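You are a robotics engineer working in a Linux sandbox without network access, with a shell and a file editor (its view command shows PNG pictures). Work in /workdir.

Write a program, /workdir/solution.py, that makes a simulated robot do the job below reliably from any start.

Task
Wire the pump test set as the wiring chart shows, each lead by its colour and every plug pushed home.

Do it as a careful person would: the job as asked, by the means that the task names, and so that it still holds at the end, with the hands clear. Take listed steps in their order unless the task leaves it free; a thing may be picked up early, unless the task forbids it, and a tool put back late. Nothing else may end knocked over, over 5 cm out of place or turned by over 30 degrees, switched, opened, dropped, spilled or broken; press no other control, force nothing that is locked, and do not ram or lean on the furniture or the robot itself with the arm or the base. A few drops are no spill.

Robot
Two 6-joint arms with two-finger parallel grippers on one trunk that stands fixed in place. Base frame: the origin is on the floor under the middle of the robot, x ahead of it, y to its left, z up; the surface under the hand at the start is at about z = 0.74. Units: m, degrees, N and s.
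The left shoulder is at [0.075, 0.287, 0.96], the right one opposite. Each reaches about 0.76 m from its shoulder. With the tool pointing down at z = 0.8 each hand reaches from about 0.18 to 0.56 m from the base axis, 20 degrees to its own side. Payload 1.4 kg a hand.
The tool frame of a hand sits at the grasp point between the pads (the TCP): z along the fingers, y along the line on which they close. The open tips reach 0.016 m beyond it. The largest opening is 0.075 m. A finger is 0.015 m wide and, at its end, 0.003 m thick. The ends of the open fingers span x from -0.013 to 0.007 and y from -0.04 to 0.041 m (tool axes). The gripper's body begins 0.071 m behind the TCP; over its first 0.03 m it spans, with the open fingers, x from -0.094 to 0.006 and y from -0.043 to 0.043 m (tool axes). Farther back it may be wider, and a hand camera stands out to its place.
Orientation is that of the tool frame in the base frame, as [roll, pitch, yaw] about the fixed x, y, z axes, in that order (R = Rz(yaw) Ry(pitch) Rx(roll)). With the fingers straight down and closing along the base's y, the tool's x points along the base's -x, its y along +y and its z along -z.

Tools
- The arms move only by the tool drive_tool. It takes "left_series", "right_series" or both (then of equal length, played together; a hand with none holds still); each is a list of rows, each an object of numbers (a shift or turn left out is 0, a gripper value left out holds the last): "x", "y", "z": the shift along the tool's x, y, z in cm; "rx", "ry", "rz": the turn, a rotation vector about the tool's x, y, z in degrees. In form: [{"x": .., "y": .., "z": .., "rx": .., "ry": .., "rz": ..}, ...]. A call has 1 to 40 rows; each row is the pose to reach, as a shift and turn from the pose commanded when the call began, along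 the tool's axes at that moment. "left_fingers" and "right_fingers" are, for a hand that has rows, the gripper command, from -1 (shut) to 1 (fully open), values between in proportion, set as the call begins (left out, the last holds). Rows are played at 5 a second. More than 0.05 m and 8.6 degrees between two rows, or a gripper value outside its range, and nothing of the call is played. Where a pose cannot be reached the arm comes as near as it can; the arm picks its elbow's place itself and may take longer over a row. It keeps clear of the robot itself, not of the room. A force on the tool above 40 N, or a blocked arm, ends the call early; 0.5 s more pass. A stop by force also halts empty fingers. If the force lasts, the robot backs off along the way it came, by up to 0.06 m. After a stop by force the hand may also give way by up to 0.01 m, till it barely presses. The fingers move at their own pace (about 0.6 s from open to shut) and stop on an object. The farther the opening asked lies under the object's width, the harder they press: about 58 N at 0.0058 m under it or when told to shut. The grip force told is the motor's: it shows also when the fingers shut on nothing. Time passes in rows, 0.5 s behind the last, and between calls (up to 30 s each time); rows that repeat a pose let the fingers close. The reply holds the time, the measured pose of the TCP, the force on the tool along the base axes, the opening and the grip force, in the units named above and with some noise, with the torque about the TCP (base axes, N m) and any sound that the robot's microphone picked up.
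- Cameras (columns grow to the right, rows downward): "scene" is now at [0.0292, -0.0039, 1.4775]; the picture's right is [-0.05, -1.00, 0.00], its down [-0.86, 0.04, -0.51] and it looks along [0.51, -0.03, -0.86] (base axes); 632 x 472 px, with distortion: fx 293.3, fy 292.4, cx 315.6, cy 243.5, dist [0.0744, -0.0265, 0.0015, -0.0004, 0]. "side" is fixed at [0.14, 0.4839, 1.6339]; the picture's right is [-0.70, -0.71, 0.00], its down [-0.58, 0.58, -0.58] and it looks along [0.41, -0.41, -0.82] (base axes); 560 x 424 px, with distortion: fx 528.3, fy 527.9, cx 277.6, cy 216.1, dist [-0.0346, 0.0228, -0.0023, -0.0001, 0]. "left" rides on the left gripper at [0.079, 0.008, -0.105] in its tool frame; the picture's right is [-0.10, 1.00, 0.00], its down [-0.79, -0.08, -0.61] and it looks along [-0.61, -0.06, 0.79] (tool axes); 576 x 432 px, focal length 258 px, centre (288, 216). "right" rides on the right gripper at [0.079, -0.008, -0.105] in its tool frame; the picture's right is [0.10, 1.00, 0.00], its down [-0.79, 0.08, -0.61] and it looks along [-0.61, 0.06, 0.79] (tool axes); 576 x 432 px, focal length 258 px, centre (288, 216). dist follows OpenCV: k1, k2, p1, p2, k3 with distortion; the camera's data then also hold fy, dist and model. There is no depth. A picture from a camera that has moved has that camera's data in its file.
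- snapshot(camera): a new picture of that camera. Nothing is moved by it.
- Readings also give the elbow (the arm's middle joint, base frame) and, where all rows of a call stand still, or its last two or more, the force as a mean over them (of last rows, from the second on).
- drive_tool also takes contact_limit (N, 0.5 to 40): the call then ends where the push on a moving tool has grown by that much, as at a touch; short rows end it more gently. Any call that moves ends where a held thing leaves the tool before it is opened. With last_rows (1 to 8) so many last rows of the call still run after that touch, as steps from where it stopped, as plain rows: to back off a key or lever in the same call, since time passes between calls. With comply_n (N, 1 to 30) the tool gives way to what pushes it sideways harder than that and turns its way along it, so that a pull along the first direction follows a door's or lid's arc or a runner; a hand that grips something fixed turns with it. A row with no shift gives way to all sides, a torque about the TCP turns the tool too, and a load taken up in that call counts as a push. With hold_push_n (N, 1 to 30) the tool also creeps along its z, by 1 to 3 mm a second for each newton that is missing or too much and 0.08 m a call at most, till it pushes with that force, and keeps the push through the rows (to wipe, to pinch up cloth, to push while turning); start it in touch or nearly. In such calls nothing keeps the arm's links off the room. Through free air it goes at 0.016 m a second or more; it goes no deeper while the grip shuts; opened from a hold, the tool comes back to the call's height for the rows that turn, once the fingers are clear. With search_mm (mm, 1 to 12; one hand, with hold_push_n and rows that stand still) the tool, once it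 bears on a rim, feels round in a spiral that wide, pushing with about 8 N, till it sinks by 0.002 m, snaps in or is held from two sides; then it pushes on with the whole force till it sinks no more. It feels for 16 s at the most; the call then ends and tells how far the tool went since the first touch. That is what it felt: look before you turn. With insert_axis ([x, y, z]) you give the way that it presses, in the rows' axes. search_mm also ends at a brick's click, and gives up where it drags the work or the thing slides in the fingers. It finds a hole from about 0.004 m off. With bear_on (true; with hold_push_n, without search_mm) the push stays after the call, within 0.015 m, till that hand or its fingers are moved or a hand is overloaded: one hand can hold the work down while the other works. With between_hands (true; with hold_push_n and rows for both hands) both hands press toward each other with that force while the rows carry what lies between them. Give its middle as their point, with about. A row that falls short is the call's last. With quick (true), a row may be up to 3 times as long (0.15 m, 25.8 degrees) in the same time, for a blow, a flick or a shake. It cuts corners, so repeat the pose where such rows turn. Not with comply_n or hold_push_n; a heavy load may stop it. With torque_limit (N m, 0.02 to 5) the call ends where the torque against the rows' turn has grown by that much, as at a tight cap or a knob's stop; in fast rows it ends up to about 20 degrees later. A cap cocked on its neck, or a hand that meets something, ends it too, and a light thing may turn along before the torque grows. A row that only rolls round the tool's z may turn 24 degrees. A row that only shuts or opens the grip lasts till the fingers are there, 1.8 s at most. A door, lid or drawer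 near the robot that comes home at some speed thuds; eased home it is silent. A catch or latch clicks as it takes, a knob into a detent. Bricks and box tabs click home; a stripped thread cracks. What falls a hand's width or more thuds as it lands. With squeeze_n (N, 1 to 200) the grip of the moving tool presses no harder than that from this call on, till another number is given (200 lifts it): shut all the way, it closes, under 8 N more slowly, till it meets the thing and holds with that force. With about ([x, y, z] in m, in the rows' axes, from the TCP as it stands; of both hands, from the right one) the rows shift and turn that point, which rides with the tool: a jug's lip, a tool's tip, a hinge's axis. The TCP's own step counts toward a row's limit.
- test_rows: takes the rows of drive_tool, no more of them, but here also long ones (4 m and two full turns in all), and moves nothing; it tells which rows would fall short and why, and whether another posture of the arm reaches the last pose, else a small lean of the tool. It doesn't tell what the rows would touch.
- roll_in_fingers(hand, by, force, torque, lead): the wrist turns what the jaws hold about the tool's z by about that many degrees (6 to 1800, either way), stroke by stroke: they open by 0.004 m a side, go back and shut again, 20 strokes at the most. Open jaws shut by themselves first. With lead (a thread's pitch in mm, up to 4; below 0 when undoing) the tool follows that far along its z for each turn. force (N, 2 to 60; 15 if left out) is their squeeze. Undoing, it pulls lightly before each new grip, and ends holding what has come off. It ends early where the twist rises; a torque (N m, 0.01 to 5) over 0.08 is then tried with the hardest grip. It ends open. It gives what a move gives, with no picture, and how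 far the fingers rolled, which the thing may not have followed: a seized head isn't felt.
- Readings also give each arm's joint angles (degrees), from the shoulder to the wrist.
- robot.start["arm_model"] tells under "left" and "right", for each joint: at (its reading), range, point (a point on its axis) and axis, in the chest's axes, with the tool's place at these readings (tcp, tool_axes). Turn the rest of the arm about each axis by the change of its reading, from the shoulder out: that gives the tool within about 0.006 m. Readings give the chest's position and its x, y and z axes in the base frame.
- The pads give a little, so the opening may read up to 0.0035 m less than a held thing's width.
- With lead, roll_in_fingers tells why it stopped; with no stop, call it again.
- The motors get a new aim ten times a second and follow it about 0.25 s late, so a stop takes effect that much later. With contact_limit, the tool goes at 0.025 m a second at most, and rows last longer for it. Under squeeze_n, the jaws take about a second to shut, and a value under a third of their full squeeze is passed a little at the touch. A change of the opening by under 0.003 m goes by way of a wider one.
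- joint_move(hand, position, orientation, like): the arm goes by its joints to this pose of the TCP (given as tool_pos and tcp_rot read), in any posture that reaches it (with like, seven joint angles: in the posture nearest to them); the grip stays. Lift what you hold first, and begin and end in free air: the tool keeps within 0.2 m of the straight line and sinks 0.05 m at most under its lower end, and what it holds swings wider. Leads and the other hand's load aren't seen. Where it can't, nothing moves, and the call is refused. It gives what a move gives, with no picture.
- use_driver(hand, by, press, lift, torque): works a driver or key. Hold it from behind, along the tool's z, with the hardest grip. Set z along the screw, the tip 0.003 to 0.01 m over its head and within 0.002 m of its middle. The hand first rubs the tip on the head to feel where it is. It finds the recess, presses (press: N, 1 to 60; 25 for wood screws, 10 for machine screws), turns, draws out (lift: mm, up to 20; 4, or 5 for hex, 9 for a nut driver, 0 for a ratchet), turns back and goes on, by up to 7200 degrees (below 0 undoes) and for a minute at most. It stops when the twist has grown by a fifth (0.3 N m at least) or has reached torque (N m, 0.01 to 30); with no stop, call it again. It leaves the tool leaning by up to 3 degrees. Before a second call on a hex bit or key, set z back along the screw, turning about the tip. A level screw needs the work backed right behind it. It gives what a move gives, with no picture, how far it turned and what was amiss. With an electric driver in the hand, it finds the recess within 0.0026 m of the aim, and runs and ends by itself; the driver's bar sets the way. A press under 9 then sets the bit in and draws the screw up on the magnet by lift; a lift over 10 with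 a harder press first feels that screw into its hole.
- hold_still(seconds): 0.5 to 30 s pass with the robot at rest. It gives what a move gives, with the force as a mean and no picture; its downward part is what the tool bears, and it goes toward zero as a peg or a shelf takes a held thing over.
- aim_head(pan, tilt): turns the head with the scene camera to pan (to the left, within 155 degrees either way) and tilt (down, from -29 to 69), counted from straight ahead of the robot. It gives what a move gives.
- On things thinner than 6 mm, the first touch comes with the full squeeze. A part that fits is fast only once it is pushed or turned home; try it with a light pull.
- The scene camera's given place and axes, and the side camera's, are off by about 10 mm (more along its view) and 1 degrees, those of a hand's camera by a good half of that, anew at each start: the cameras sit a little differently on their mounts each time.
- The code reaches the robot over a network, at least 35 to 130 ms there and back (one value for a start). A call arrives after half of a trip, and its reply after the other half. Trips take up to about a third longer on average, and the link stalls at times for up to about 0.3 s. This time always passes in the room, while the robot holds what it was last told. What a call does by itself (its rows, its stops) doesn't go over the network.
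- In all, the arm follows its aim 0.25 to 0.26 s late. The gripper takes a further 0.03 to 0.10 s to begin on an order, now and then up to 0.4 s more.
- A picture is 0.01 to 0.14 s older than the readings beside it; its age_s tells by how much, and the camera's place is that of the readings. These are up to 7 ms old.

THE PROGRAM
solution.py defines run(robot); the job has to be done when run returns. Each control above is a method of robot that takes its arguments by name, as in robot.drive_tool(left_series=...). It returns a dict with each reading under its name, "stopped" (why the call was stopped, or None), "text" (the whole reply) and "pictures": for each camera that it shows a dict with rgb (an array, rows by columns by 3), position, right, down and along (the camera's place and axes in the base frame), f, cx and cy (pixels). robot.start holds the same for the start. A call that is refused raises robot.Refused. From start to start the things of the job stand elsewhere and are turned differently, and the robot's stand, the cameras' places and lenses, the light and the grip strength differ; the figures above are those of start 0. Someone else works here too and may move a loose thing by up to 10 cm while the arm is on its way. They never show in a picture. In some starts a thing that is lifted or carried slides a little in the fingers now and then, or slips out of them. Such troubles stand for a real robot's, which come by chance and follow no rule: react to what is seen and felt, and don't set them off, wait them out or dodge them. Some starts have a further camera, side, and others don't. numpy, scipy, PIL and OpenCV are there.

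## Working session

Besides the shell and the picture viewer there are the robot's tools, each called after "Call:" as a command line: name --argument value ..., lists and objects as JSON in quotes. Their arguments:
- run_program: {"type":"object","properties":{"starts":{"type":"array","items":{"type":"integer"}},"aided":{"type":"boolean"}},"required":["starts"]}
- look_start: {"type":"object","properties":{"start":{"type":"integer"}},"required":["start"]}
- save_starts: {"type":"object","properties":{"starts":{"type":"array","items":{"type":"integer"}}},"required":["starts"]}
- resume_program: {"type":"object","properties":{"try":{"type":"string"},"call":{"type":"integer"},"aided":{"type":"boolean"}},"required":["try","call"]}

Start 0 reads:
time_s: 0.0
left_tool_pos: [0.2601, 0.0853, 1.0265]
left_tcp_rot: [-180.0, 0.2, 179.8]
left_force: [0.5, 0.2, -0.8]
left_wrist_torque: [0.01, 0.01, 0.0]
left_finger_gap: 0.075
left_finger_force: 0.0
left_joint angles: [41.4, 12.4, 0.0, 80.1, 87.3, 90.2, 41.2]
left_elbow: [0.1177, 0.2495, 1.2191]
right_tool_pos: [0.2979, -0.15, 1.0052]
right_tcp_rot: [179.9, -0.2, -179.9]
right_force: [0.0, -0.1, 0.7]
right_wrist_torque: [0.04, -0.04, -0.02]
right_finger_gap: 0.0752
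right_finger_force: 0.1
right_joint angles: [27.9, 10.7, 0.0, 87.1, 82.3, 89.8, 27.8]
right_elbow: [0.1216, -0.2683, 1.2176]
chest position: [0.0001, -0.0002, 0.9602]
chest axes: [[1.0, -0.0004, 0.0], [0.0004, 1.0, 0.0], [0.0, 0.0, 1.0]]
head pan, tilt: [-3.0, 59.2]
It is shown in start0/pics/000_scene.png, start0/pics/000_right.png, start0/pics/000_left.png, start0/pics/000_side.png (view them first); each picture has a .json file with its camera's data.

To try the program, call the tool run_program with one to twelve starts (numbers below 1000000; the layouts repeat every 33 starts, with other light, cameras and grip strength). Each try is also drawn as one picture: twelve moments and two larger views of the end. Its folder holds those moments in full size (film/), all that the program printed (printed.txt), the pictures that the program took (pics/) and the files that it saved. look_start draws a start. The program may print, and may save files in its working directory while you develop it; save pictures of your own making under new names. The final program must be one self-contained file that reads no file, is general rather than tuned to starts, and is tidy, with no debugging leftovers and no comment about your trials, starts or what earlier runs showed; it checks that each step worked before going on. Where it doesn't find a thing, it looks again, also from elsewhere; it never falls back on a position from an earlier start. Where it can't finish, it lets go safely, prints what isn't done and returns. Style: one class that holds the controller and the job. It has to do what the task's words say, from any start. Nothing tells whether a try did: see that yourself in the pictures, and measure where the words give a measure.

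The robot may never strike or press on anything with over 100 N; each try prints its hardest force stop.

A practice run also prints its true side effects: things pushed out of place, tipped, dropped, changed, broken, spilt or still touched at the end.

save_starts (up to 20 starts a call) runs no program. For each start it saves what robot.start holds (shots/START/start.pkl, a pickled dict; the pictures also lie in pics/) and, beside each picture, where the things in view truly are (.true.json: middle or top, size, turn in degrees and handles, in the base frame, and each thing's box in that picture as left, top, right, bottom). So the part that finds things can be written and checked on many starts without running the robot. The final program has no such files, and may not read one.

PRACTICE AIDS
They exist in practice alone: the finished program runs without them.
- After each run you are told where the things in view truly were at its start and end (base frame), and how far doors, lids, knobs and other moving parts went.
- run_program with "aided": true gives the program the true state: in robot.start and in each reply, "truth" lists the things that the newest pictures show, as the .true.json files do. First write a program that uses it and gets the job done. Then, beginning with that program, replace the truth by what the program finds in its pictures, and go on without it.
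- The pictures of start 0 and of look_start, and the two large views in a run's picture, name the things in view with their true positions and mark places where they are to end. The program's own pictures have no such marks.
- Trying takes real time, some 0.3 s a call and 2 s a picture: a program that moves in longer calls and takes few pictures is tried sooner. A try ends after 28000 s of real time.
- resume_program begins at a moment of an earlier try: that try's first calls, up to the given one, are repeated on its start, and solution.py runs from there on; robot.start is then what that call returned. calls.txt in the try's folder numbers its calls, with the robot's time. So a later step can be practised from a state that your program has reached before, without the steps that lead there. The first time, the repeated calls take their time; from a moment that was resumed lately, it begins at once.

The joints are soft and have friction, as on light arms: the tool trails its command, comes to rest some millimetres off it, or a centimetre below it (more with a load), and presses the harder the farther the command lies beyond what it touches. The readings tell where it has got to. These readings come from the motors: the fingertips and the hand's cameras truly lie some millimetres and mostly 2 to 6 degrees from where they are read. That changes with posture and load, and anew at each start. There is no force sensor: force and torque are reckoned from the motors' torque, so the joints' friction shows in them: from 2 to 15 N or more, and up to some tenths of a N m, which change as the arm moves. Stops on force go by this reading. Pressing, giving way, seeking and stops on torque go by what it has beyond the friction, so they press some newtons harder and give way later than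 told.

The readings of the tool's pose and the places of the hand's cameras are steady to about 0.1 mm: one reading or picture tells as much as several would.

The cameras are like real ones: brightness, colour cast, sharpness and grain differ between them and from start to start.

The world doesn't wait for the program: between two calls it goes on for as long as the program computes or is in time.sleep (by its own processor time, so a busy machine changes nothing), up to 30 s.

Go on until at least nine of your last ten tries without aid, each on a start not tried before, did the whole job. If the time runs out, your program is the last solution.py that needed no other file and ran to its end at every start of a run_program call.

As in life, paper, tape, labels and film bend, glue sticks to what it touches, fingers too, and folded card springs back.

```bash
cd /workdir; ls -laR . | head -60; cat start0/pics/*.json; nproc; free -g; python3 -c "import numpy, scipy, cv2, PIL; print(numpy.__version__, scipy.__version__, cv2.__version__, PIL.__version__)"; python3 --version
```

```text
.:
total 16
drwxr-xr-x  4 agent agent 4096 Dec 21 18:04 .
drwxr-xr-x 22 root  root  4096 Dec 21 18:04 ..
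drwxr-xr-x  2 agent agent 4096 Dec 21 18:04 pics
drwxr-xr-x  3 agent agent 4096 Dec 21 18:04 start0

./pics:
total 8
drwxr-xr-x 2 agent agent 4096 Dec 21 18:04 .
drwxr-xr-x 4 agent agent 4096 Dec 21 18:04 ..

./start0:
total 12
drwxr-xr-x 3 agent agent 4096 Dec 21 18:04 .
drwxr-xr-x 4 agent agent 4096 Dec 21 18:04 ..
drwxr-xr-x 2 agent agent 4096 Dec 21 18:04 pics

./start0/pics:
total 1456
drwxr-xr-x 2 agent agent   4096 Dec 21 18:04 .
drwxr-xr-x 3 agent agent   4096 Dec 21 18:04 ..
-rw-r--r-- 1 agent agent    196 Jan  1  1970 000_left.json
-rw-r--r-- 1 agent agent 360540 Jan  1  1970 000_left.png
-rw-r--r-- 1 agent agent    199 Jan  1  1970 000_right.json
-rw-r--r-- 1 agent agent 369041 Jan  1  1970 000_right.png
-rw-r--r-- 1 agent agent    278 Jan  1  1970 000_scene.json
-rw-r--r-- 1 agent agent 380127 Jan  1  1970 000_scene.png
-rw-r--r-- 1 agent agent    276 Jan  1  1970 000_side.json
-rw-r--r-- 1 agent agent 344306 Jan  1  1970 000_side.png
{"position": [0.1812, 0.0925, 1.131], "right": [0.1005, 0.995, 0.0009], "down": [0.7851, -0.0799, 0.6141], "along": [0.6111, -0.061, -0.7892], "f": 258.3, "cx": 288.0, "cy": 216.0, "age_s": 0.111}{"position": [0.2193, -0.1573, 1.1108], "right": [-0.0988, 0.9951, 0.0026], "down": [0.7897, 0.0769, 0.6087], "along": [0.6055, 0.0622, -0.7934], "f": 258.3, "cx": 288.0, "cy": 216.0, "age_s": 0.125}{"position": [0.0292, -0.0039, 1.4775], "right": [-0.0519, -0.9987, 0.0], "down": [-0.8579, 0.0446, -0.5119], "along": [0.5112, -0.0266, -0.859], "f": 293.3, "cx": 315.6, "cy": 243.5, "fy": 292.4, "dist": [0.0744, -0.0265, 0.0015, -0.0004, 0], "model": "radial", "age_s": 0.119}{"position": [0.14, 0.4839, 1.6339], "right": [-0.7047, -0.7095, 0.0], "down": [-0.579, 0.5751, -0.5779], "along": [0.4101, -0.4073, -0.8161], "f": 528.3, "cx": 277.6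, "cy": 216.1, "fy": 527.9, "dist": [-0.0346, 0.0228, -0.0023, -0.0001, 0], "model": "radial", "age_s": 0.111}2
               total        used        free      shared  buff/cache   available
Mem:               3           0           3           0           0           3
Swap:              0           0           0
2.3.5 1.16.1 4.12.0 12.3.0
Python 3.13.15
```

View /workdir/start0/pics/000_scene.png

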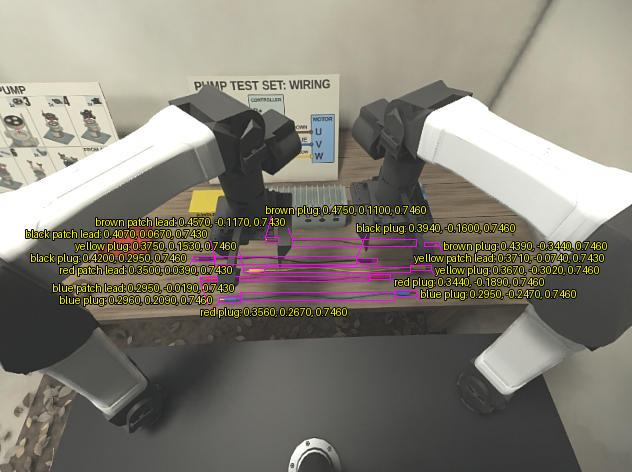

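View /workdir/start0/pics/000_right.png

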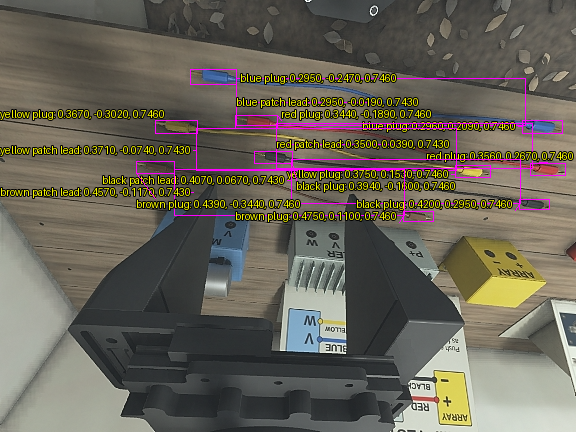

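View /workdir/start0/pics/000_left.png

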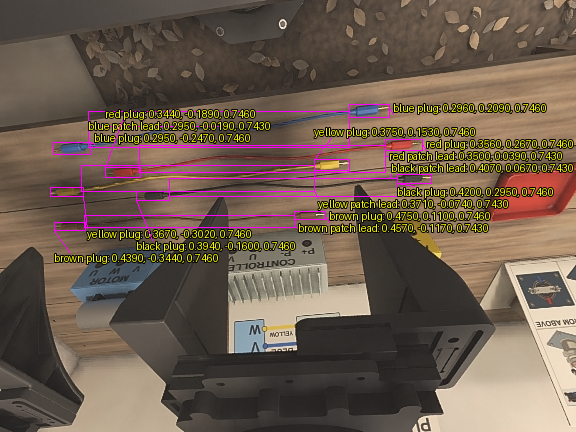

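View /workdir/start0/pics/000_side.png

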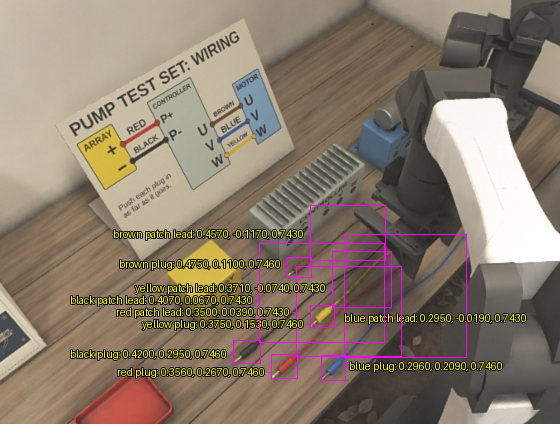

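Call:
save_starts --starts '[0,1,2,3,4,5,6,7,8,9,10,11]'

```text
shots/0: start.pkl, pics/000_scene.true.json, pics/000_right.true.json, pics/000_left.true.json, pics/000_side.true.json
shots/1: start.pkl, pics/000_scene.true.json, pics/000_right.true.json, pics/000_left.true.json, pics/000_side.true.json
shots/2: start.pkl, pics/000_scene.true.json, pics/000_right.true.json, pics/000_left.true.json, pics/000_side.true.json
shots/3: start.pkl, pics/000_scene.true.json, pics/000_right.true.json, pics/000_left.true.json, pics/000_side.true.json
shots/4: start.pkl, pics/000_scene.true.json, pics/000_right.true.json, pics/000_left.true.json, pics/000_side.true.json
shots/5: start.pkl, pics/000_scene.true.json, pics/000_right.true.json, pics/000_left.true.json, pics/000_side.true.json
shots/6: start.pkl, pics/000_scene.true.json, pics/000_right.true.json, pics/000_left.true.json, pics/000_side.true.json
shots/7: start.pkl, pics/000_scene.true.json, pics/000_right.true.json, pics/000_left.true.json, pics/000_side.true.json
shots/8: start.pkl, pics/000_scene.true.json, pics/000_right.true.json, pics/000_left.true.json, pics/000_side.true.json
shots/9: start.pkl, pics/000_scene.true.json, pics/000_right.true.json, pics/000_left.true.json, pics/000_side.true.json
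shots/10: start.pkl, pics/000_scene.true.json, pics/000_right.true.json, pics/000_left.true.json, pics/000_side.true.json
shots/11: start.pkl, pics/000_scene.true.json, pics/000_right.true.json, pics/000_left.true.json, pics/000_side.true.json
```

```bash
cd /workdir; ls -R shots/0; cat shots/0/pics/000_scene.true.json; echo; cat shots/0/pics/000_right.true.json; python3 - <<'E'
import pickle
s=pickle.load(open('shots/0/start.pkl','rb'))
for k,v in s.items():
    if k=='pictures':
        for c,p in v.items(): print(c,{a:(b if a!='rgb' else b.shape) for a,b in p.items()})
    else: print(k,':',v)
E
```

```text
shots/0:
pics
start.pkl

shots/0/pics:
000_left.json
000_left.png
000_left.true.json
000_right.json
000_right.png
000_right.true.json
000_scene.json
000_scene.png
000_scene.true.json
000_side.json
000_side.png
000_side.true.json
{"time_s": 0.0, "things": [{"name": "blue patch lead", "centre": [0.295, -0.019, 0.743], "corners": [[0.295, -0.219, 0.746], [0.295, -0.219, 0.746], [0.296, 0.181, 0.746], [0.296, 0.181, 0.746]], "top_z": 0.746, "box": [241, 292, 394, 300]}, {"name": "blue plug", "centre": [0.296, 0.209, 0.746], "size": [0.014, 0.014, 0.058], "yaw": 0.0, "tilt": 90, "foot_top_z": [0.737, 0.756], "box": [219, 297, 241, 302]}, {"name": "blue plug", "centre": [0.295, -0.247, 0.746], "size": [0.014, 0.014, 0.058], "yaw": 0.0, "tilt": 90, "foot_top_z": [0.737, 0.756], "box": [394, 290, 416, 296]}, {"name": "red patch lead", "centre": [0.35, 0.039, 0.743], "corners": [[0.345, -0.161, 0.746], [0.355, 0.239, 0.746], [0.355, 0.239, 0.746], [0.345, -0.161, 0.746]], "top_z": 0.746, "box": [239, 276, 369, 281]}, {"name": "red plug", "centre": [0.356, 0.267, 0.746], "size": [0.014, 0.014, 0.058], "yaw": -1.0, "tilt": 90, "foot_top_z": [0.737, 0.756], "box": [200, 277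, 217, 281]}, {"name": "red plug", "centre": [0.344, -0.189, 0.746], "size": [0.014, 0.014, 0.058], "yaw": -1.0, "tilt": 90, "foot_top_z": [0.737, 0.756], "box": [369, 274, 390, 279]}, {"name": "yellow patch lead", "centre": [0.371, -0.074, 0.743], "corners": [[0.367, -0.274, 0.746], [0.375, 0.125, 0.746], [0.375, 0.125, 0.746], [0.367, -0.274, 0.746]], "top_z": 0.746, "box": [264, 267, 410, 272]}, {"name": "yellow plug", "centre": [0.375, 0.153, 0.746], "size": [0.014, 0.014, 0.058], "yaw": -1.0, "tilt": 90, "foot_top_z": [0.737, 0.756], "box": [243, 268, 264, 273]}, {"name": "yellow plug", "centre": [0.367, -0.302, 0.746], "size": [0.014, 0.014, 0.058], "yaw": -1.0, "tilt": 90, "foot_top_z": [0.737, 0.756], "box": [410, 265, 431, 270]}, {"name": "black patch lead", "centre": [0.407, 0.067, 0.743], "corners": [[0.396, -0.132, 0.746], [0.418, 0.267, 0.746], [0.418, 0.267, 0.746], [0.396, -0.132, 0.746]], "top_z": 0.746, "box": [214, 256, 356, 264]}, {"name": "black plug", "centre": [0.42, 0.295, 0.746], "size": [0.014, 0.014, 0.058], "yaw": -3.0, "tilt": 90, "foot_top_z": [0.737, 0.756], "box": [193, 256, 215, 261]}, {"name": "black plug", "centre": [0.394, -0.16, 0.746], "size": [0.014, 0.014, 0.058], "yaw": -3.0, "tilt": 90, "foot_top_z": [0.737, 0.756], "box": [356, 258, 377, 263]}, {"name": "brown patch lead", "centre": [0.457, -0.117, 0.743], "corners": [[0.441, -0.316, 0.746], [0.472, 0.083, 0.746], [0.472, 0.083, 0.746], [0.441, -0.316, 0.746]], "top_z": 0.746, "box": [292, 239, 416, 246]}, {"name": "brown plug", "centre": [0.475, 0.11, 0.746], "size": [0.014, 0.014, 0.058], "yaw": -4.0, "tilt": 90, "foot_top_z": [0.737, 0.756], "box": [265, 237, 278, 242]}, {"name": "brown plug", "centre": [0.439, -0.344, 0.746], "size": [0.014, 0.014, 0.058], "yaw": -4.0, "tilt":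 90, "foot_top_z": [0.737, 0.756], "box": [424, 242, 439, 246]}]}
{"time_s": 0.0, "things": [{"name": "blue patch lead", "centre": [0.295, -0.019, 0.743], "corners": [[0.295, -0.219, 0.746], [0.295, -0.219, 0.746], [0.296, 0.181, 0.746], [0.296, 0.181, 0.746]], "top_z": 0.746, "box": [236, 78, 525, 125]}, {"name": "blue plug", "centre": [0.296, 0.209, 0.746], "size": [0.014, 0.014, 0.058], "yaw": 0.0, "tilt": 90, "foot_top_z": [0.737, 0.756], "box": [522, 120, 562, 133]}, {"name": "blue plug", "centre": [0.295, -0.247, 0.746], "size": [0.014, 0.014, 0.058], "yaw": 0.0, "tilt": 90, "foot_top_z": [0.737, 0.756], "box": [190, 69, 236, 84]}, {"name": "red patch lead", "centre": [0.35, 0.039, 0.743], "corners": [[0.345, -0.161, 0.746], [0.355, 0.239, 0.746], [0.355, 0.239, 0.746], [0.345, -0.161, 0.746]], "top_z": 0.746, "box": [276, 123, 532, 168]}, {"name": "red plug", "centre": [0.356, 0.267, 0.746], "size": [0.014, 0.014, 0.058], "yaw": -1.0, "tilt": 90, "foot_top_z": [0.737, 0.756], "box": [530, 163, 565, 175]}, {"name": "red plug", "centre": [0.344, -0.189, 0.746], "size": [0.014, 0.014, 0.058], "yaw": -1.0, "tilt": 90, "foot_top_z": [0.737, 0.756], "box": [235, 115, 277, 128]}, {"name": "yellow patch lead", "centre": [0.371, -0.074, 0.743], "corners": [[0.367, -0.274, 0.746], [0.375, 0.125, 0.746], [0.375, 0.125, 0.746], [0.367, -0.274, 0.746]], "top_z": 0.746, "box": [196, 128, 456, 170]}, {"name": "yellow plug", "centre": [0.375, 0.153, 0.746], "size": [0.014, 0.014, 0.058], "yaw": -1.0, "tilt": 90, "foot_top_z": [0.737, 0.756], "box": [455, 165, 490, 177]}, {"name": "yellow plug", "centre": [0.367, -0.302, 0.746], "size": [0.014, 0.014, 0.058], "yaw": -1.0, "tilt": 90, "foot_top_z": [0.737, 0.756], "box": [155, 120, 197, 133]}, {"name": "black patch lead", "centre":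 [0.407, 0.067, 0.743], "corners": [[0.396, -0.132, 0.746], [0.418, 0.267, 0.746], [0.418, 0.267, 0.746], [0.396, -0.132, 0.746]], "top_z": 0.746, "box": [291, 159, 520, 203]}, {"name": "black plug", "centre": [0.42, 0.295, 0.746], "size": [0.014, 0.014, 0.058], "yaw": -3.0, "tilt": 90, "foot_top_z": [0.737, 0.756], "box": [519, 199, 549, 209]}, {"name": "black plug", "centre": [0.394, -0.16, 0.746], "size": [0.014, 0.014, 0.058], "yaw": -3.0, "tilt": 90, "foot_top_z": [0.737, 0.756], "box": [254, 151, 292, 163]}, {"name": "brown patch lead", "centre": [0.457, -0.117, 0.743], "corners": [[0.441, -0.316, 0.746], [0.472, 0.083, 0.746], [0.472, 0.083, 0.746], [0.441, -0.316, 0.746]], "top_z": 0.746, "box": [174, 169, 404, 215]}, {"name": "brown plug", "centre": [0.475, 0.11, 0.746], "size": [0.014, 0.014, 0.058], "yaw": -4.0, "tilt": 90, "foot_top_z": [0.737, 0.756], "box": [403, 211, 433, 221]}, {"name": "brown plug", "centre": [0.439, -0.344, 0.746], "size": [0.014, 0.014, 0.058], "yaw": -4.0, "tilt": 90, "foot_top_z": [0.737, 0.756], "box": [136, 161, 174, 173]}]}stopped : None
text : time_s: 0.0
left_tool_pos: [0.2601, 0.0853, 1.0265]
left_tcp_rot: [-180.0, 0.2, 179.8]
left_force: [0.5, 0.2, -0.8]
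left_wrist_torque: [0.01, 0.01, 0.0]
left_finger_gap: 0.075
left_finger_force: 0.0
left_joint angles: [41.4, 12.4, 0.0, 80.1, 87.3, 90.2, 41.2]
left_elbow: [0.1177, 0.2495, 1.2191]
right_tool_pos: [0.2979, -0.15, 1.0052]
right_tcp_rot: [179.9, -0.2, -179.9]
right_force: [0.0, -0.1, 0.7]
right_wrist_torque: [0.04, -0.04, -0.02]
right_finger_gap: 0.0752
right_finger_force: 0.1
right_joint angles: [27.9, 10.7, 0.0, 87.1, 82.3, 89.8, 27.8]
right_elbow: [0.1216, -0.2683, 1.2176]
chest position: [0.0001, -0.0002, 0.9602]
chest axes: [[1.0, -0.0004, 0.0], [0.0004, 1.0, 0.0], [0.0, 0.0, 1.0]]
head pan, tilt: [-3.0, 59.2]
time_s : 0.0
left_tool_pos : [0.2601, 0.0853, 1.0265]
left_tcp_rot : [-180.0, 0.2, 179.8]
left_force : [0.5, 0.2, -0.8]
left_wrist_torque : [0.01, 0.01, 0.0]
left_finger_gap : 0.075
left_finger_force : 0.0
left_joint angles : [41.4, 12.4, 0.0, 80.1, 87.3, 90.2, 41.2]
left_elbow : [0.1177, 0.2495, 1.2191]
right_tool_pos : [0.2979, -0.15, 1.0052]
right_tcp_rot : [179.9, -0.2, -179.9]
right_force : [0.0, -0.1, 0.7]
right_wrist_torque : [0.04, -0.04, -0.02]
right_finger_gap : 0.0752
right_finger_force : 0.1
right_joint angles : [27.9, 10.7, 0.0, 87.1, 82.3, 89.8, 27.8]
right_elbow : [0.1216, -0.2683, 1.2176]
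chest position : [0.0001, -0.0002, 0.9602]
chest axes : [[1.0, -0.0004, 0.0], [0.0004, 1.0, 0.0], [0.0, 0.0, 1.0]]
head pan, tilt : [-3.0, 59.2]
scene {'position': array([ 0.0292, -0.0039,  1.4775]), 'right': array([-0.0519, -0.9987,  0.    ]), 'down': array([-0.8579,  0.0446, -0.5119]), 'along': array([ 0.5112, -0.0266, -0.859 ]), 'f': 293.3, 'cx': 315.6, 'cy': 243.5, 'fy': 292.4, 'dist': array([ 0.0744, -0.0265,  0.0015, -0.0004,  0.    ]), 'model': 'radial', 'age_s': 0.119, 'rgb': (472, 632, 3)}
right {'position': array([ 0.2193, -0.1573,  1.1108]), 'right': array([-0.0988,  0.9951,  0.0026]), 'down': array([0.7897, 0.0769, 0.6087]), 'along': array([ 0.6055,  0.0622, -0.7934]), 'f': 258.3, 'cx': 288.0, 'cy': 216.0, 'age_s': 0.125, 'rgb': (432, 576, 3)}
left {'position': array([0.1812, 0.0925, 1.131 ]), 'right': array([1.005e-01, 9.950e-01, 9.000e-04]), 'down': array([ 0.7851, -0.0799,  0.6141]), 'along': array([ 0.6111, -0.061 , -0.7892]), 'f': 258.3, 'cx': 288.0, 'cy': 216.0, 'age_s': 0.111, 'rgb': (432, 576, 3)}
side {'position': array([0.14  , 0.4839, 1.6339]), 'right': array([-0.7047, -0.7095,  0.    ]), 'down': array([-0.579 ,  0.5751, -0.5779]), 'along': array([ 0.4101, -0.4073, -0.8161]), 'f': 528.3, 'cx': 277.6, 'cy': 216.1, 'fy': 527.9, 'dist': array([-0.0346,  0.0228, -0.0023, -0.0001,  0.    ]), 'model': 'radial', 'age_s': 0.111, 'rgb': (424, 560, 3)}
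arm_model : {'left': {'at': [41.43, 12.44, 0.0, 80.13, 87.27, 90.15, 41.25], 'range': [[-148.0, 173.0], [-88.0, 118.0], [0.0, 0.0], [2.0, 175.0], [-88.0, 88.0], [2.0, 178.0], [-118.0, 118.0]], 'point': [[0.06, 0.3, -0.0409], [0.075, 0.2867, 0.0], [0.075, 0.2867, 0.0], [0.1176, 0.2491, 0.2578], [0.3031, 0.0854, 0.3067], [0.3329, 0.0591, 0.2329], [0.3034, 0.0852, 0.1974]], 'axis': [[0.0, 0.0, -1.0], [0.6618, 0.7497, 0.0], [0.0, 0.0, 0.0], [0.6618, 0.7497, 0.0], [0.6618, 0.7497, 0.0], [0.7497, -0.6618, 0.0028], [-0.0039, -0.0001, 1.0]], 'slides': [False, False, False, False, False, False, False], 'tcp': [0.26, 0.0854, 0.0663], 'tool_axes': [[-1.0, 0.0033, -0.0039], [0.0032, 1.0, 0.0001], [0.0039, 0.0001, -1.0]]}, 'right': {'at': [27.93, 10.7, 0.0, 87.14, 82.28, 89.81, 27.85], 'range': [[-148.0, 173.0], [-88.0, 118.0], [0.0, 0.0], [2.0, 175.0], [-88.0, 88.0], [2.0, 178.0], [-118.0, 118.0]], 'point': [[0.06, -0.3, -0.0409], [0.0777, -0.2906, 0.0], [0.0777, -0.2906, 0.0], [0.121, -0.2676, 0.2594], [0.3426, -0.1501, 0.2854], [0.3774, -0.1317, 0.2113], [0.3424, -0.1501, 0.1761]], 'axis': [[0.0, 0.0, 1.0], [-0.4685, 0.8835, 0.0], [0.0, 0.0, 0.0], [-0.4685, 0.8835, 0.0], [-0.4685, 0.8835, 0.0], [-0.8835, -0.4685, 0.0021], [-0.0034, 0.0019, -1.0]], 'slides': [False, False, False, False, False, False, False], 'tcp': [0.2979, -0.1499, 0.0453], 'tool_axes': [[-1.0, -0.0015, 0.0034], [-0.0015, 1.0, 0.0019], [-0.0034, 0.0019, -1.0]]}}
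```

```bash
cd /workdir; mkdir -p v; python3 - <<'E'
import pickle, cv2, numpy as np
for i in range(12):
    s=pickle.load(open(f'shots/{i}/start.pkl','rb'))
    print(i, list(s['pictures']), s['left_tool_pos'], s['right_tool_pos'], s['chest position'], s['head pan, tilt'], s['pictures']['scene']['position'], s['pictures']['scene']['f'], s['pictures']['left']['f'])
def sheet(cam, ids, name, sc=1):
    ims=[]
    for i in ids:
        s=pickle.load(open(f'shots/{i}/start.pkl','rb'))
        ims.append(cv2.resize(s['pictures'][cam]['rgb'][...,::-1],None,fx=sc,fy=sc,interpolation=cv2.INTER_CUBIC))
    rows=[np.hstack(ims[k:k+3]) for k in range(0,len(ims),3)]
    cv2.imwrite(name,np.vstack(rows))
sheet('side',range(9),'v/side.png')
sheet('scene',range(9),'v/scene.png')
sheet('right',range(9),'v/right.png')
E
```

```text
0 ['scene', 'right', 'left', 'side'] [0.2601, 0.0853, 1.0265] [0.2979, -0.15, 1.0052] [0.0001, -0.0002, 0.9602] [-3.0, 59.2] [ 0.0292 -0.0039  1.4775] 293.3 258.3
1 ['scene', 'right', 'left', 'side'] [0.2611, 0.0786, 1.0059] [0.2888, -0.1621, 1.0268] [0.0, -0.0, 0.96] [-8.5, 59.3] [ 0.0284 -0.0111  1.4774] 256.2 258.3
2 ['scene', 'right', 'left', 'side'] [0.2597, 0.0867, 1.0058] [0.3254, -0.2241, 1.0054] [0.0001, 0.0001, 0.9599] [-1.3, 61.6] [ 0.0259 -0.0016  1.4744] 300.8 258.3
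3 ['scene', 'right', 'left', 'side'] [0.2683, 0.0532, 1.0062] [0.2819, -0.179, 1.0056] [-0.0001, 0.0, 0.9601] [-8.8, 62.3] [ 0.0242 -0.0109  1.4735] 307.1 258.3
4 ['scene', 'right', 'left', 'side'] [0.291, 0.1589, 1.0057] [0.2599, -0.4647, 1.0274] [-0.0001, 0.0001, 0.96] [-1.6, 59.2] [ 0.0292 -0.0021  1.4774] 271.7 258.3
5 ['scene', 'right', 'left', 'side'] [0.3006, 0.1463, 1.0059] [0.2959, -0.153, 1.0052] [0.0, 0.0001, 0.96] [4.4, 59.5] [0.0287 0.0057 1.4772] 329.5 258.3
6 ['scene', 'right', 'left', 'side'] [0.2607, 0.0802, 1.0051] [0.3054, -0.1308, 1.0048] [-0.0, 0.0, 0.96] [-9.3, 62.3] [ 0.0241 -0.0115  1.4736] 261.6 258.3
7 ['scene', 'right', 'left', 'side'] [0.3019, 0.1406, 1.0058] [0.2993, -0.1415, 1.0051] [-0.0001, -0.0001, 0.96] [-6.6, 61.2] [ 0.0261 -0.0083  1.4749] 309.2 258.3
8 ['scene', 'right', 'left', 'side'] [0.2589, 0.0887, 1.006] [0.2975, -0.1481, 1.0047] [0.0002, 0.0, 0.9599] [8.4, 63.5] [0.0226 0.0101 1.4722] 265.6 258.3
9 ['scene', 'right', 'left', 'side'] [0.2719, 0.0174, 1.0066] [0.2861, -0.2717, 1.0059] [-0.0001, -0.0, 0.96] [-16.3, 64.6] [ 0.0188 -0.0191  1.4707] 318.0 258.3
10 ['scene', 'right', 'left', 'side'] [0.2544, 0.0988, 1.0063] [0.2541, -0.0991, 1.0055] [-0.0001, 0.0001, 0.9599] [3.4, 59.1] [0.0293 0.0044 1.4776] 281.2 258.3
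11 ['scene', 'right', 'left', 'side'] [0.2573, 0.0889, 1.0065] [0.302, -0.143, 1.0055] [-0.0001, -0.0002, 0.9598] [6.3, 62.4] [0.0244 0.0078 1.4735] 297.6 258.3
```

View /workdir/v/side.png

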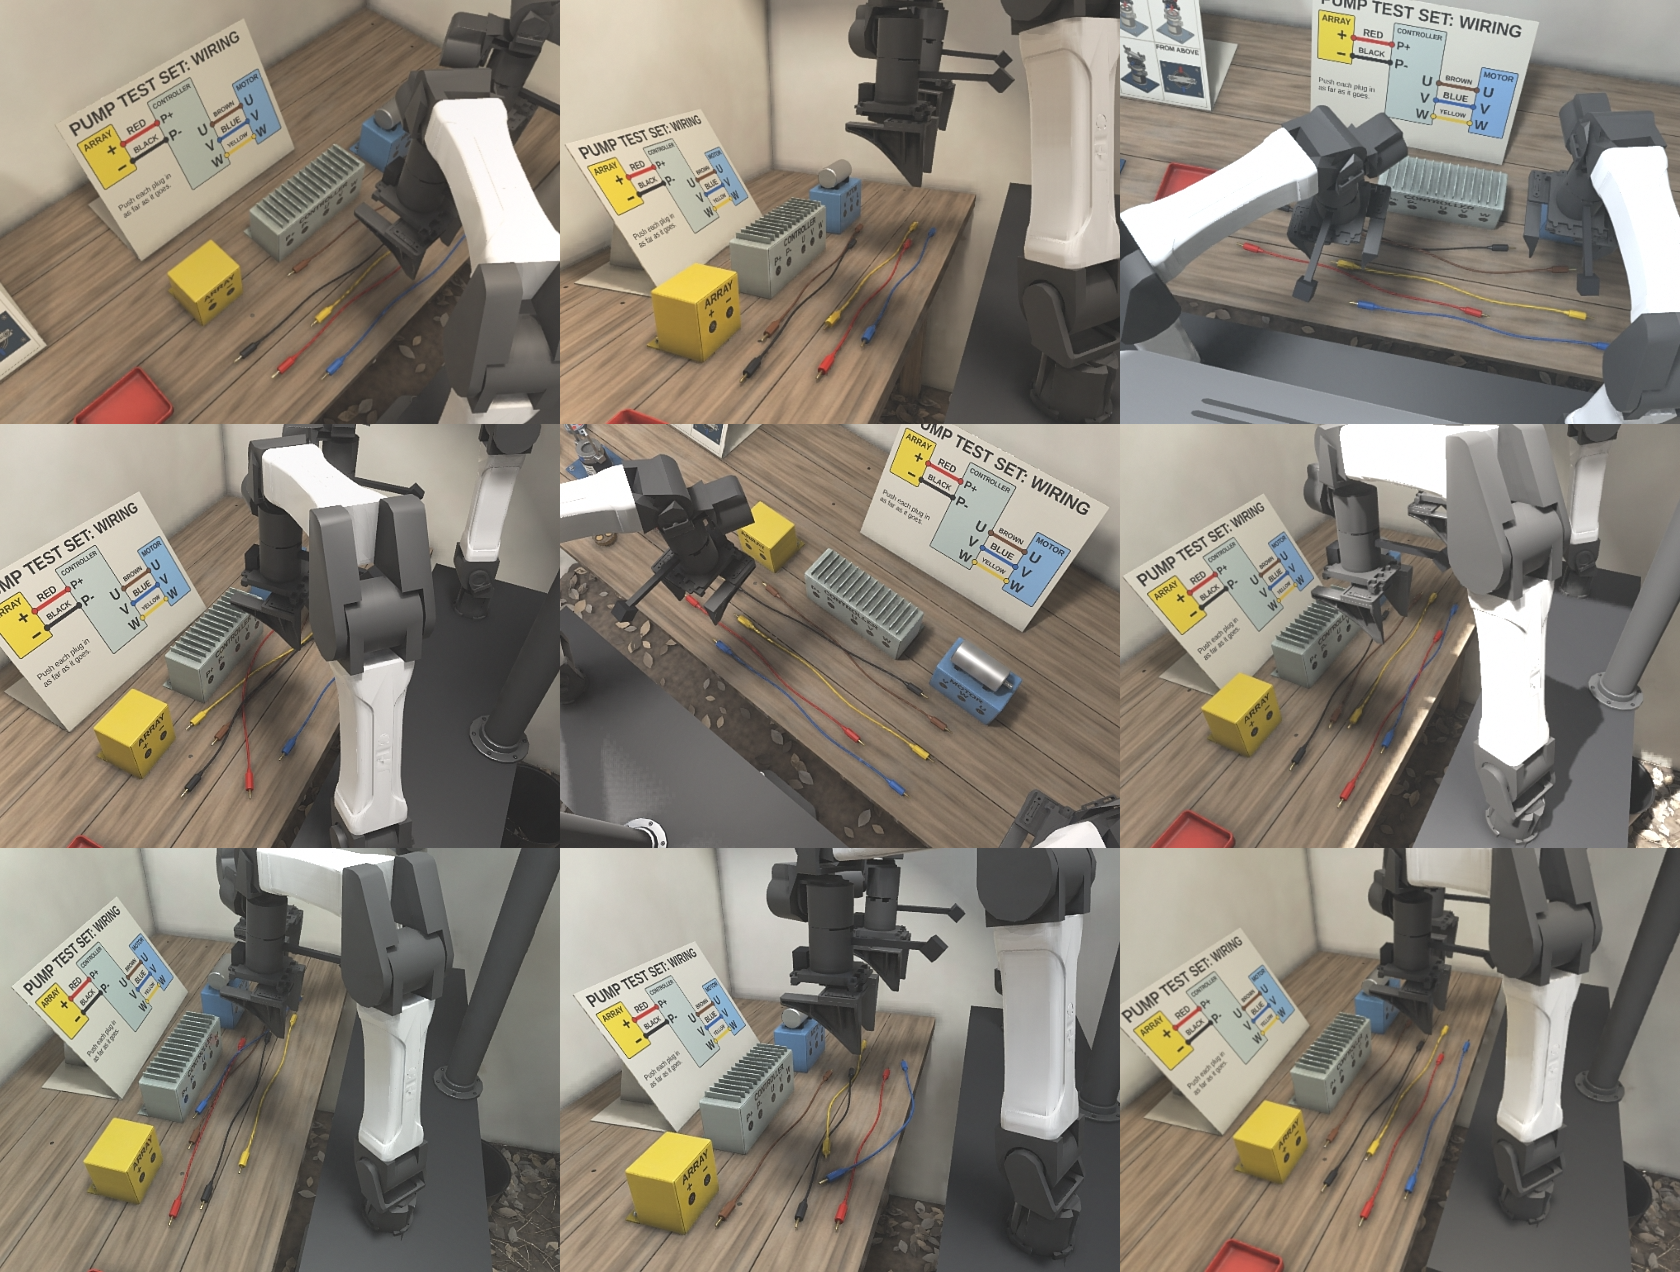

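View /workdir/v/right.png

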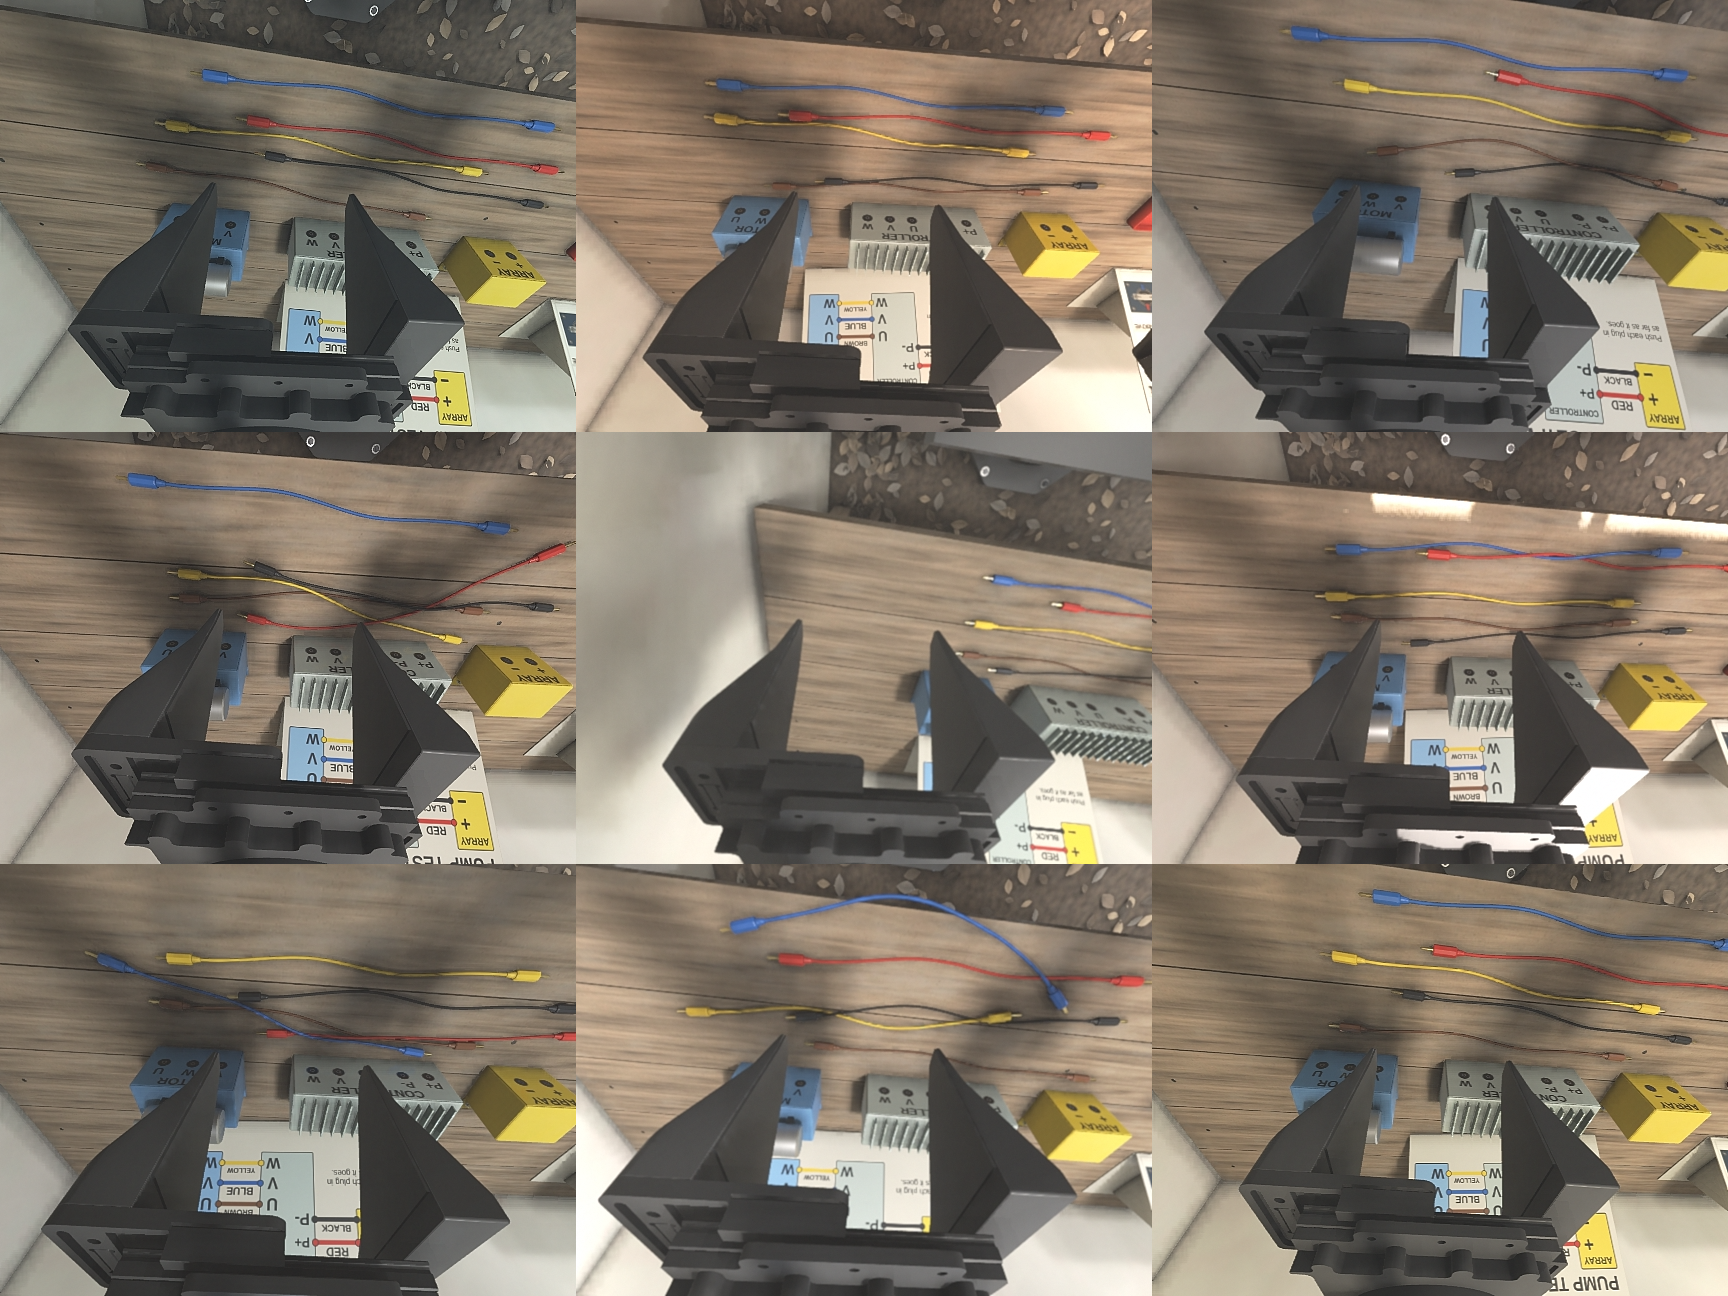

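View /workdir/v/scene.png

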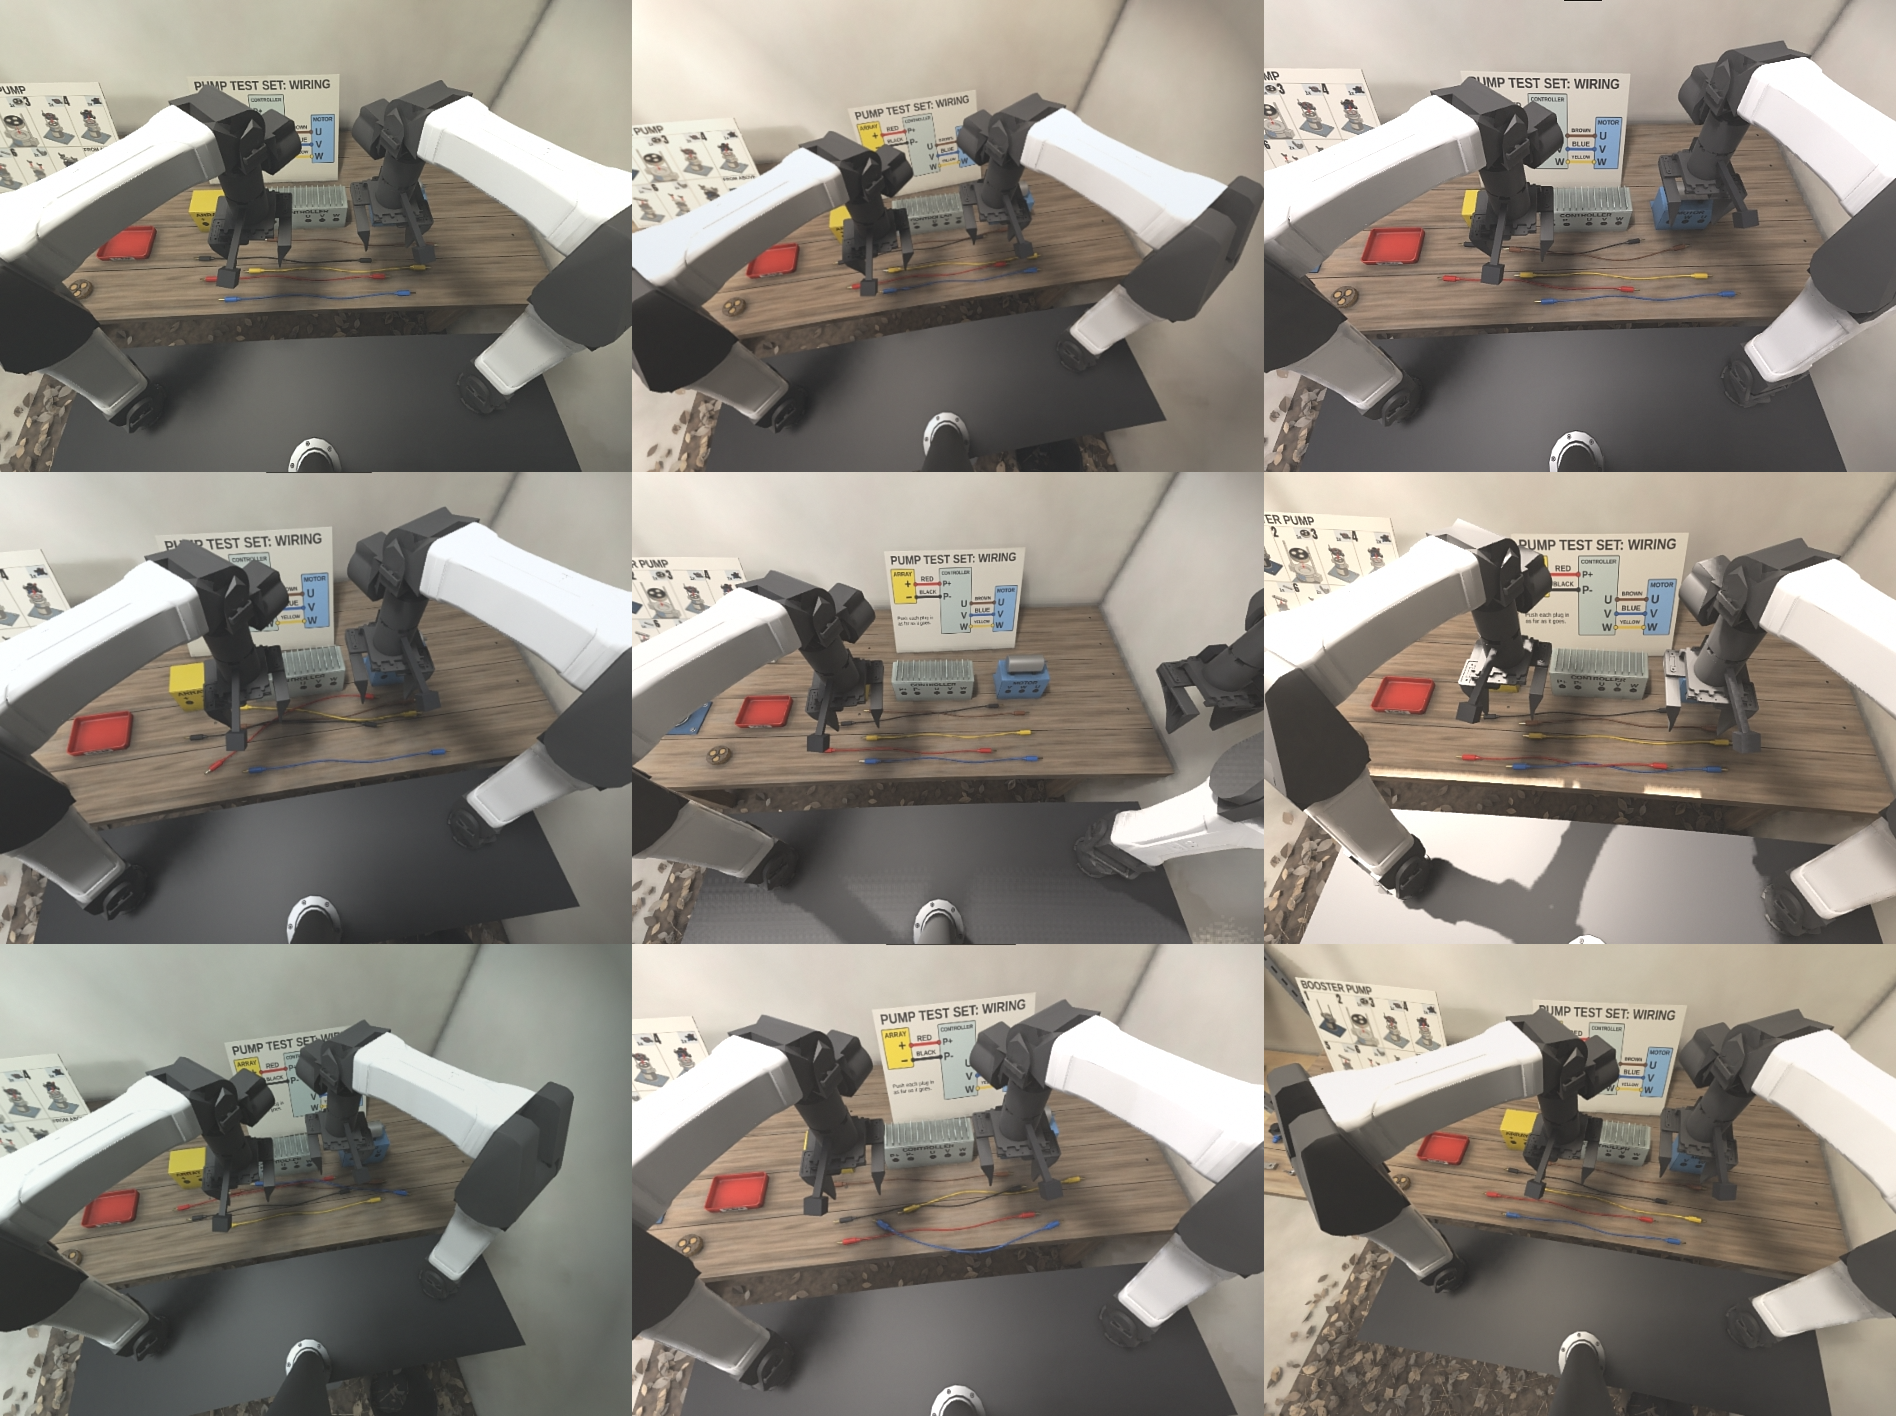

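Call:
save_starts --starts '[12,13,14,15,16,17,18,19,20,21,22,23,24,25,26,27,28,29,30,31]'

```text
shots/12: start.pkl, pics/000_scene.true.json, pics/000_right.true.json, pics/000_left.true.json, pics/000_side.true.json
shots/13: start.pkl, pics/000_scene.true.json, pics/000_right.true.json, pics/000_left.true.json, pics/000_side.true.json
shots/14: start.pkl, pics/000_scene.true.json, pics/000_right.true.json, pics/000_left.true.json, pics/000_side.true.json
shots/15: start.pkl, pics/000_scene.true.json, pics/000_right.true.json, pics/000_left.true.json, pics/000_side.true.json
shots/16: start.pkl, pics/000_scene.true.json, pics/000_right.true.json, pics/000_left.true.json, pics/000_side.true.json
shots/17: start.pkl, pics/000_scene.true.json, pics/000_right.true.json, pics/000_left.true.json, pics/000_side.true.json
shots/18: start.pkl, pics/000_scene.true.json, pics/000_right.true.json, pics/000_left.true.json, pics/000_side.true.json
shots/19: start.pkl, pics/000_scene.true.json, pics/000_right.true.json, pics/000_left.true.json, pics/000_side.true.json
shots/20: start.pkl, pics/000_scene.true.json, pics/000_right.true.json, pics/000_left.true.json, pics/000_side.true.json
shots/21: start.pkl, pics/000_scene.true.json, pics/000_right.true.json, pics/000_left.true.json, pics/000_side.true.json
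shots/22: start.pkl, pics/000_scene.true.json, pics/000_right.true.json, pics/000_left.true.json, pics/000_side.true.json
shots/23: start.pkl, pics/000_scene.true.json, pics/000_right.true.json, pics/000_left.true.json, pics/000_side.true.json
shots/24: start.pkl, pics/000_scene.true.json, pics/000_right.true.json, pics/000_left.true.json, pics/000_side.true.json
shots/25: start.pkl, pics/000_scene.true.json, pics/000_right.true.json, pics/000_left.true.json, pics/000_side.true.json
shots/26: start.pkl, pics/000_scene.true.json, pics/000_right.true.json, pics/000_left.true.json, pics/000_side.true.json
shots/27: start.pkl, pics/000_scene.true.json, pics/000_right.true.json, pics/000_left.true.json, pics/000_side.true.json
shots/28: start.pkl, pics/000_scene.true.json, pics/000_right.true.json, pics/000_left.true.json, pics/000_side.true.json
shots/29: start.pkl, pics/000_scene.true.json, pics/000_right.true.json, pics/000_left.true.json, pics/000_side.true.json
shots/30: start.pkl, pics/000_scene.true.json, pics/000_right.true.json, pics/000_left.true.json, pics/000_side.true.json
shots/31: start.pkl, pics/000_scene.true.json, pics/000_right.true.json, pics/000_left.true.json, pics/000_side.true.json
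```

Call:
save_starts --starts '[32]'

```text
shots/32: start.pkl, pics/000_scene.true.json, pics/000_right.true.json, pics/000_left.true.json, pics/000_side.true.json
```

Call:
look_start --start 4

```text
time_s: 0.0
left_tool_pos: [0.291, 0.1589, 1.0057]
left_tcp_rot: [179.7, -1.1, 179.8]
left_force: [-0.3, -0.8, 0.1]
left_wrist_torque: [-0.04, -0.01, 0.01]
left_finger_gap: 0.0751
left_finger_force: 0.0
left_joint angles: [27.0, 9.3, 0.0, 88.8, 83.0, 89.8, 26.9]
left_elbow: [0.1129, 0.2717, 1.2193]
right_tool_pos: [0.2599, -0.4647, 1.0274]
right_tcp_rot: [-179.0, 0.4, 179.8]
right_force: [1.1, 0.2, -0.2]
right_wrist_torque: [0.01, 0.02, 0.02]
right_finger_gap: 0.0751
right_finger_force: 0.0
right_joint angles: [-33.7, 4.9, 0.0, 88.6, 85.6, 90.6, -33.4]
right_elbow: [0.0959, -0.3227, 1.2229]
chest position: [-0.0001, 0.0001, 0.96]
chest axes: [[1.0, -0.0004, 0.0], [0.0004, 1.0, 0.0], [0.0, 0.0, 1.0]]
head pan, tilt: [-1.6, 59.2]
pictures: runs/004_start4/pics/000_scene.png, runs/004_start4/pics/000_right.png, runs/004_start4/pics/000_left.png, runs/004_start4/pics/000_side.png
```

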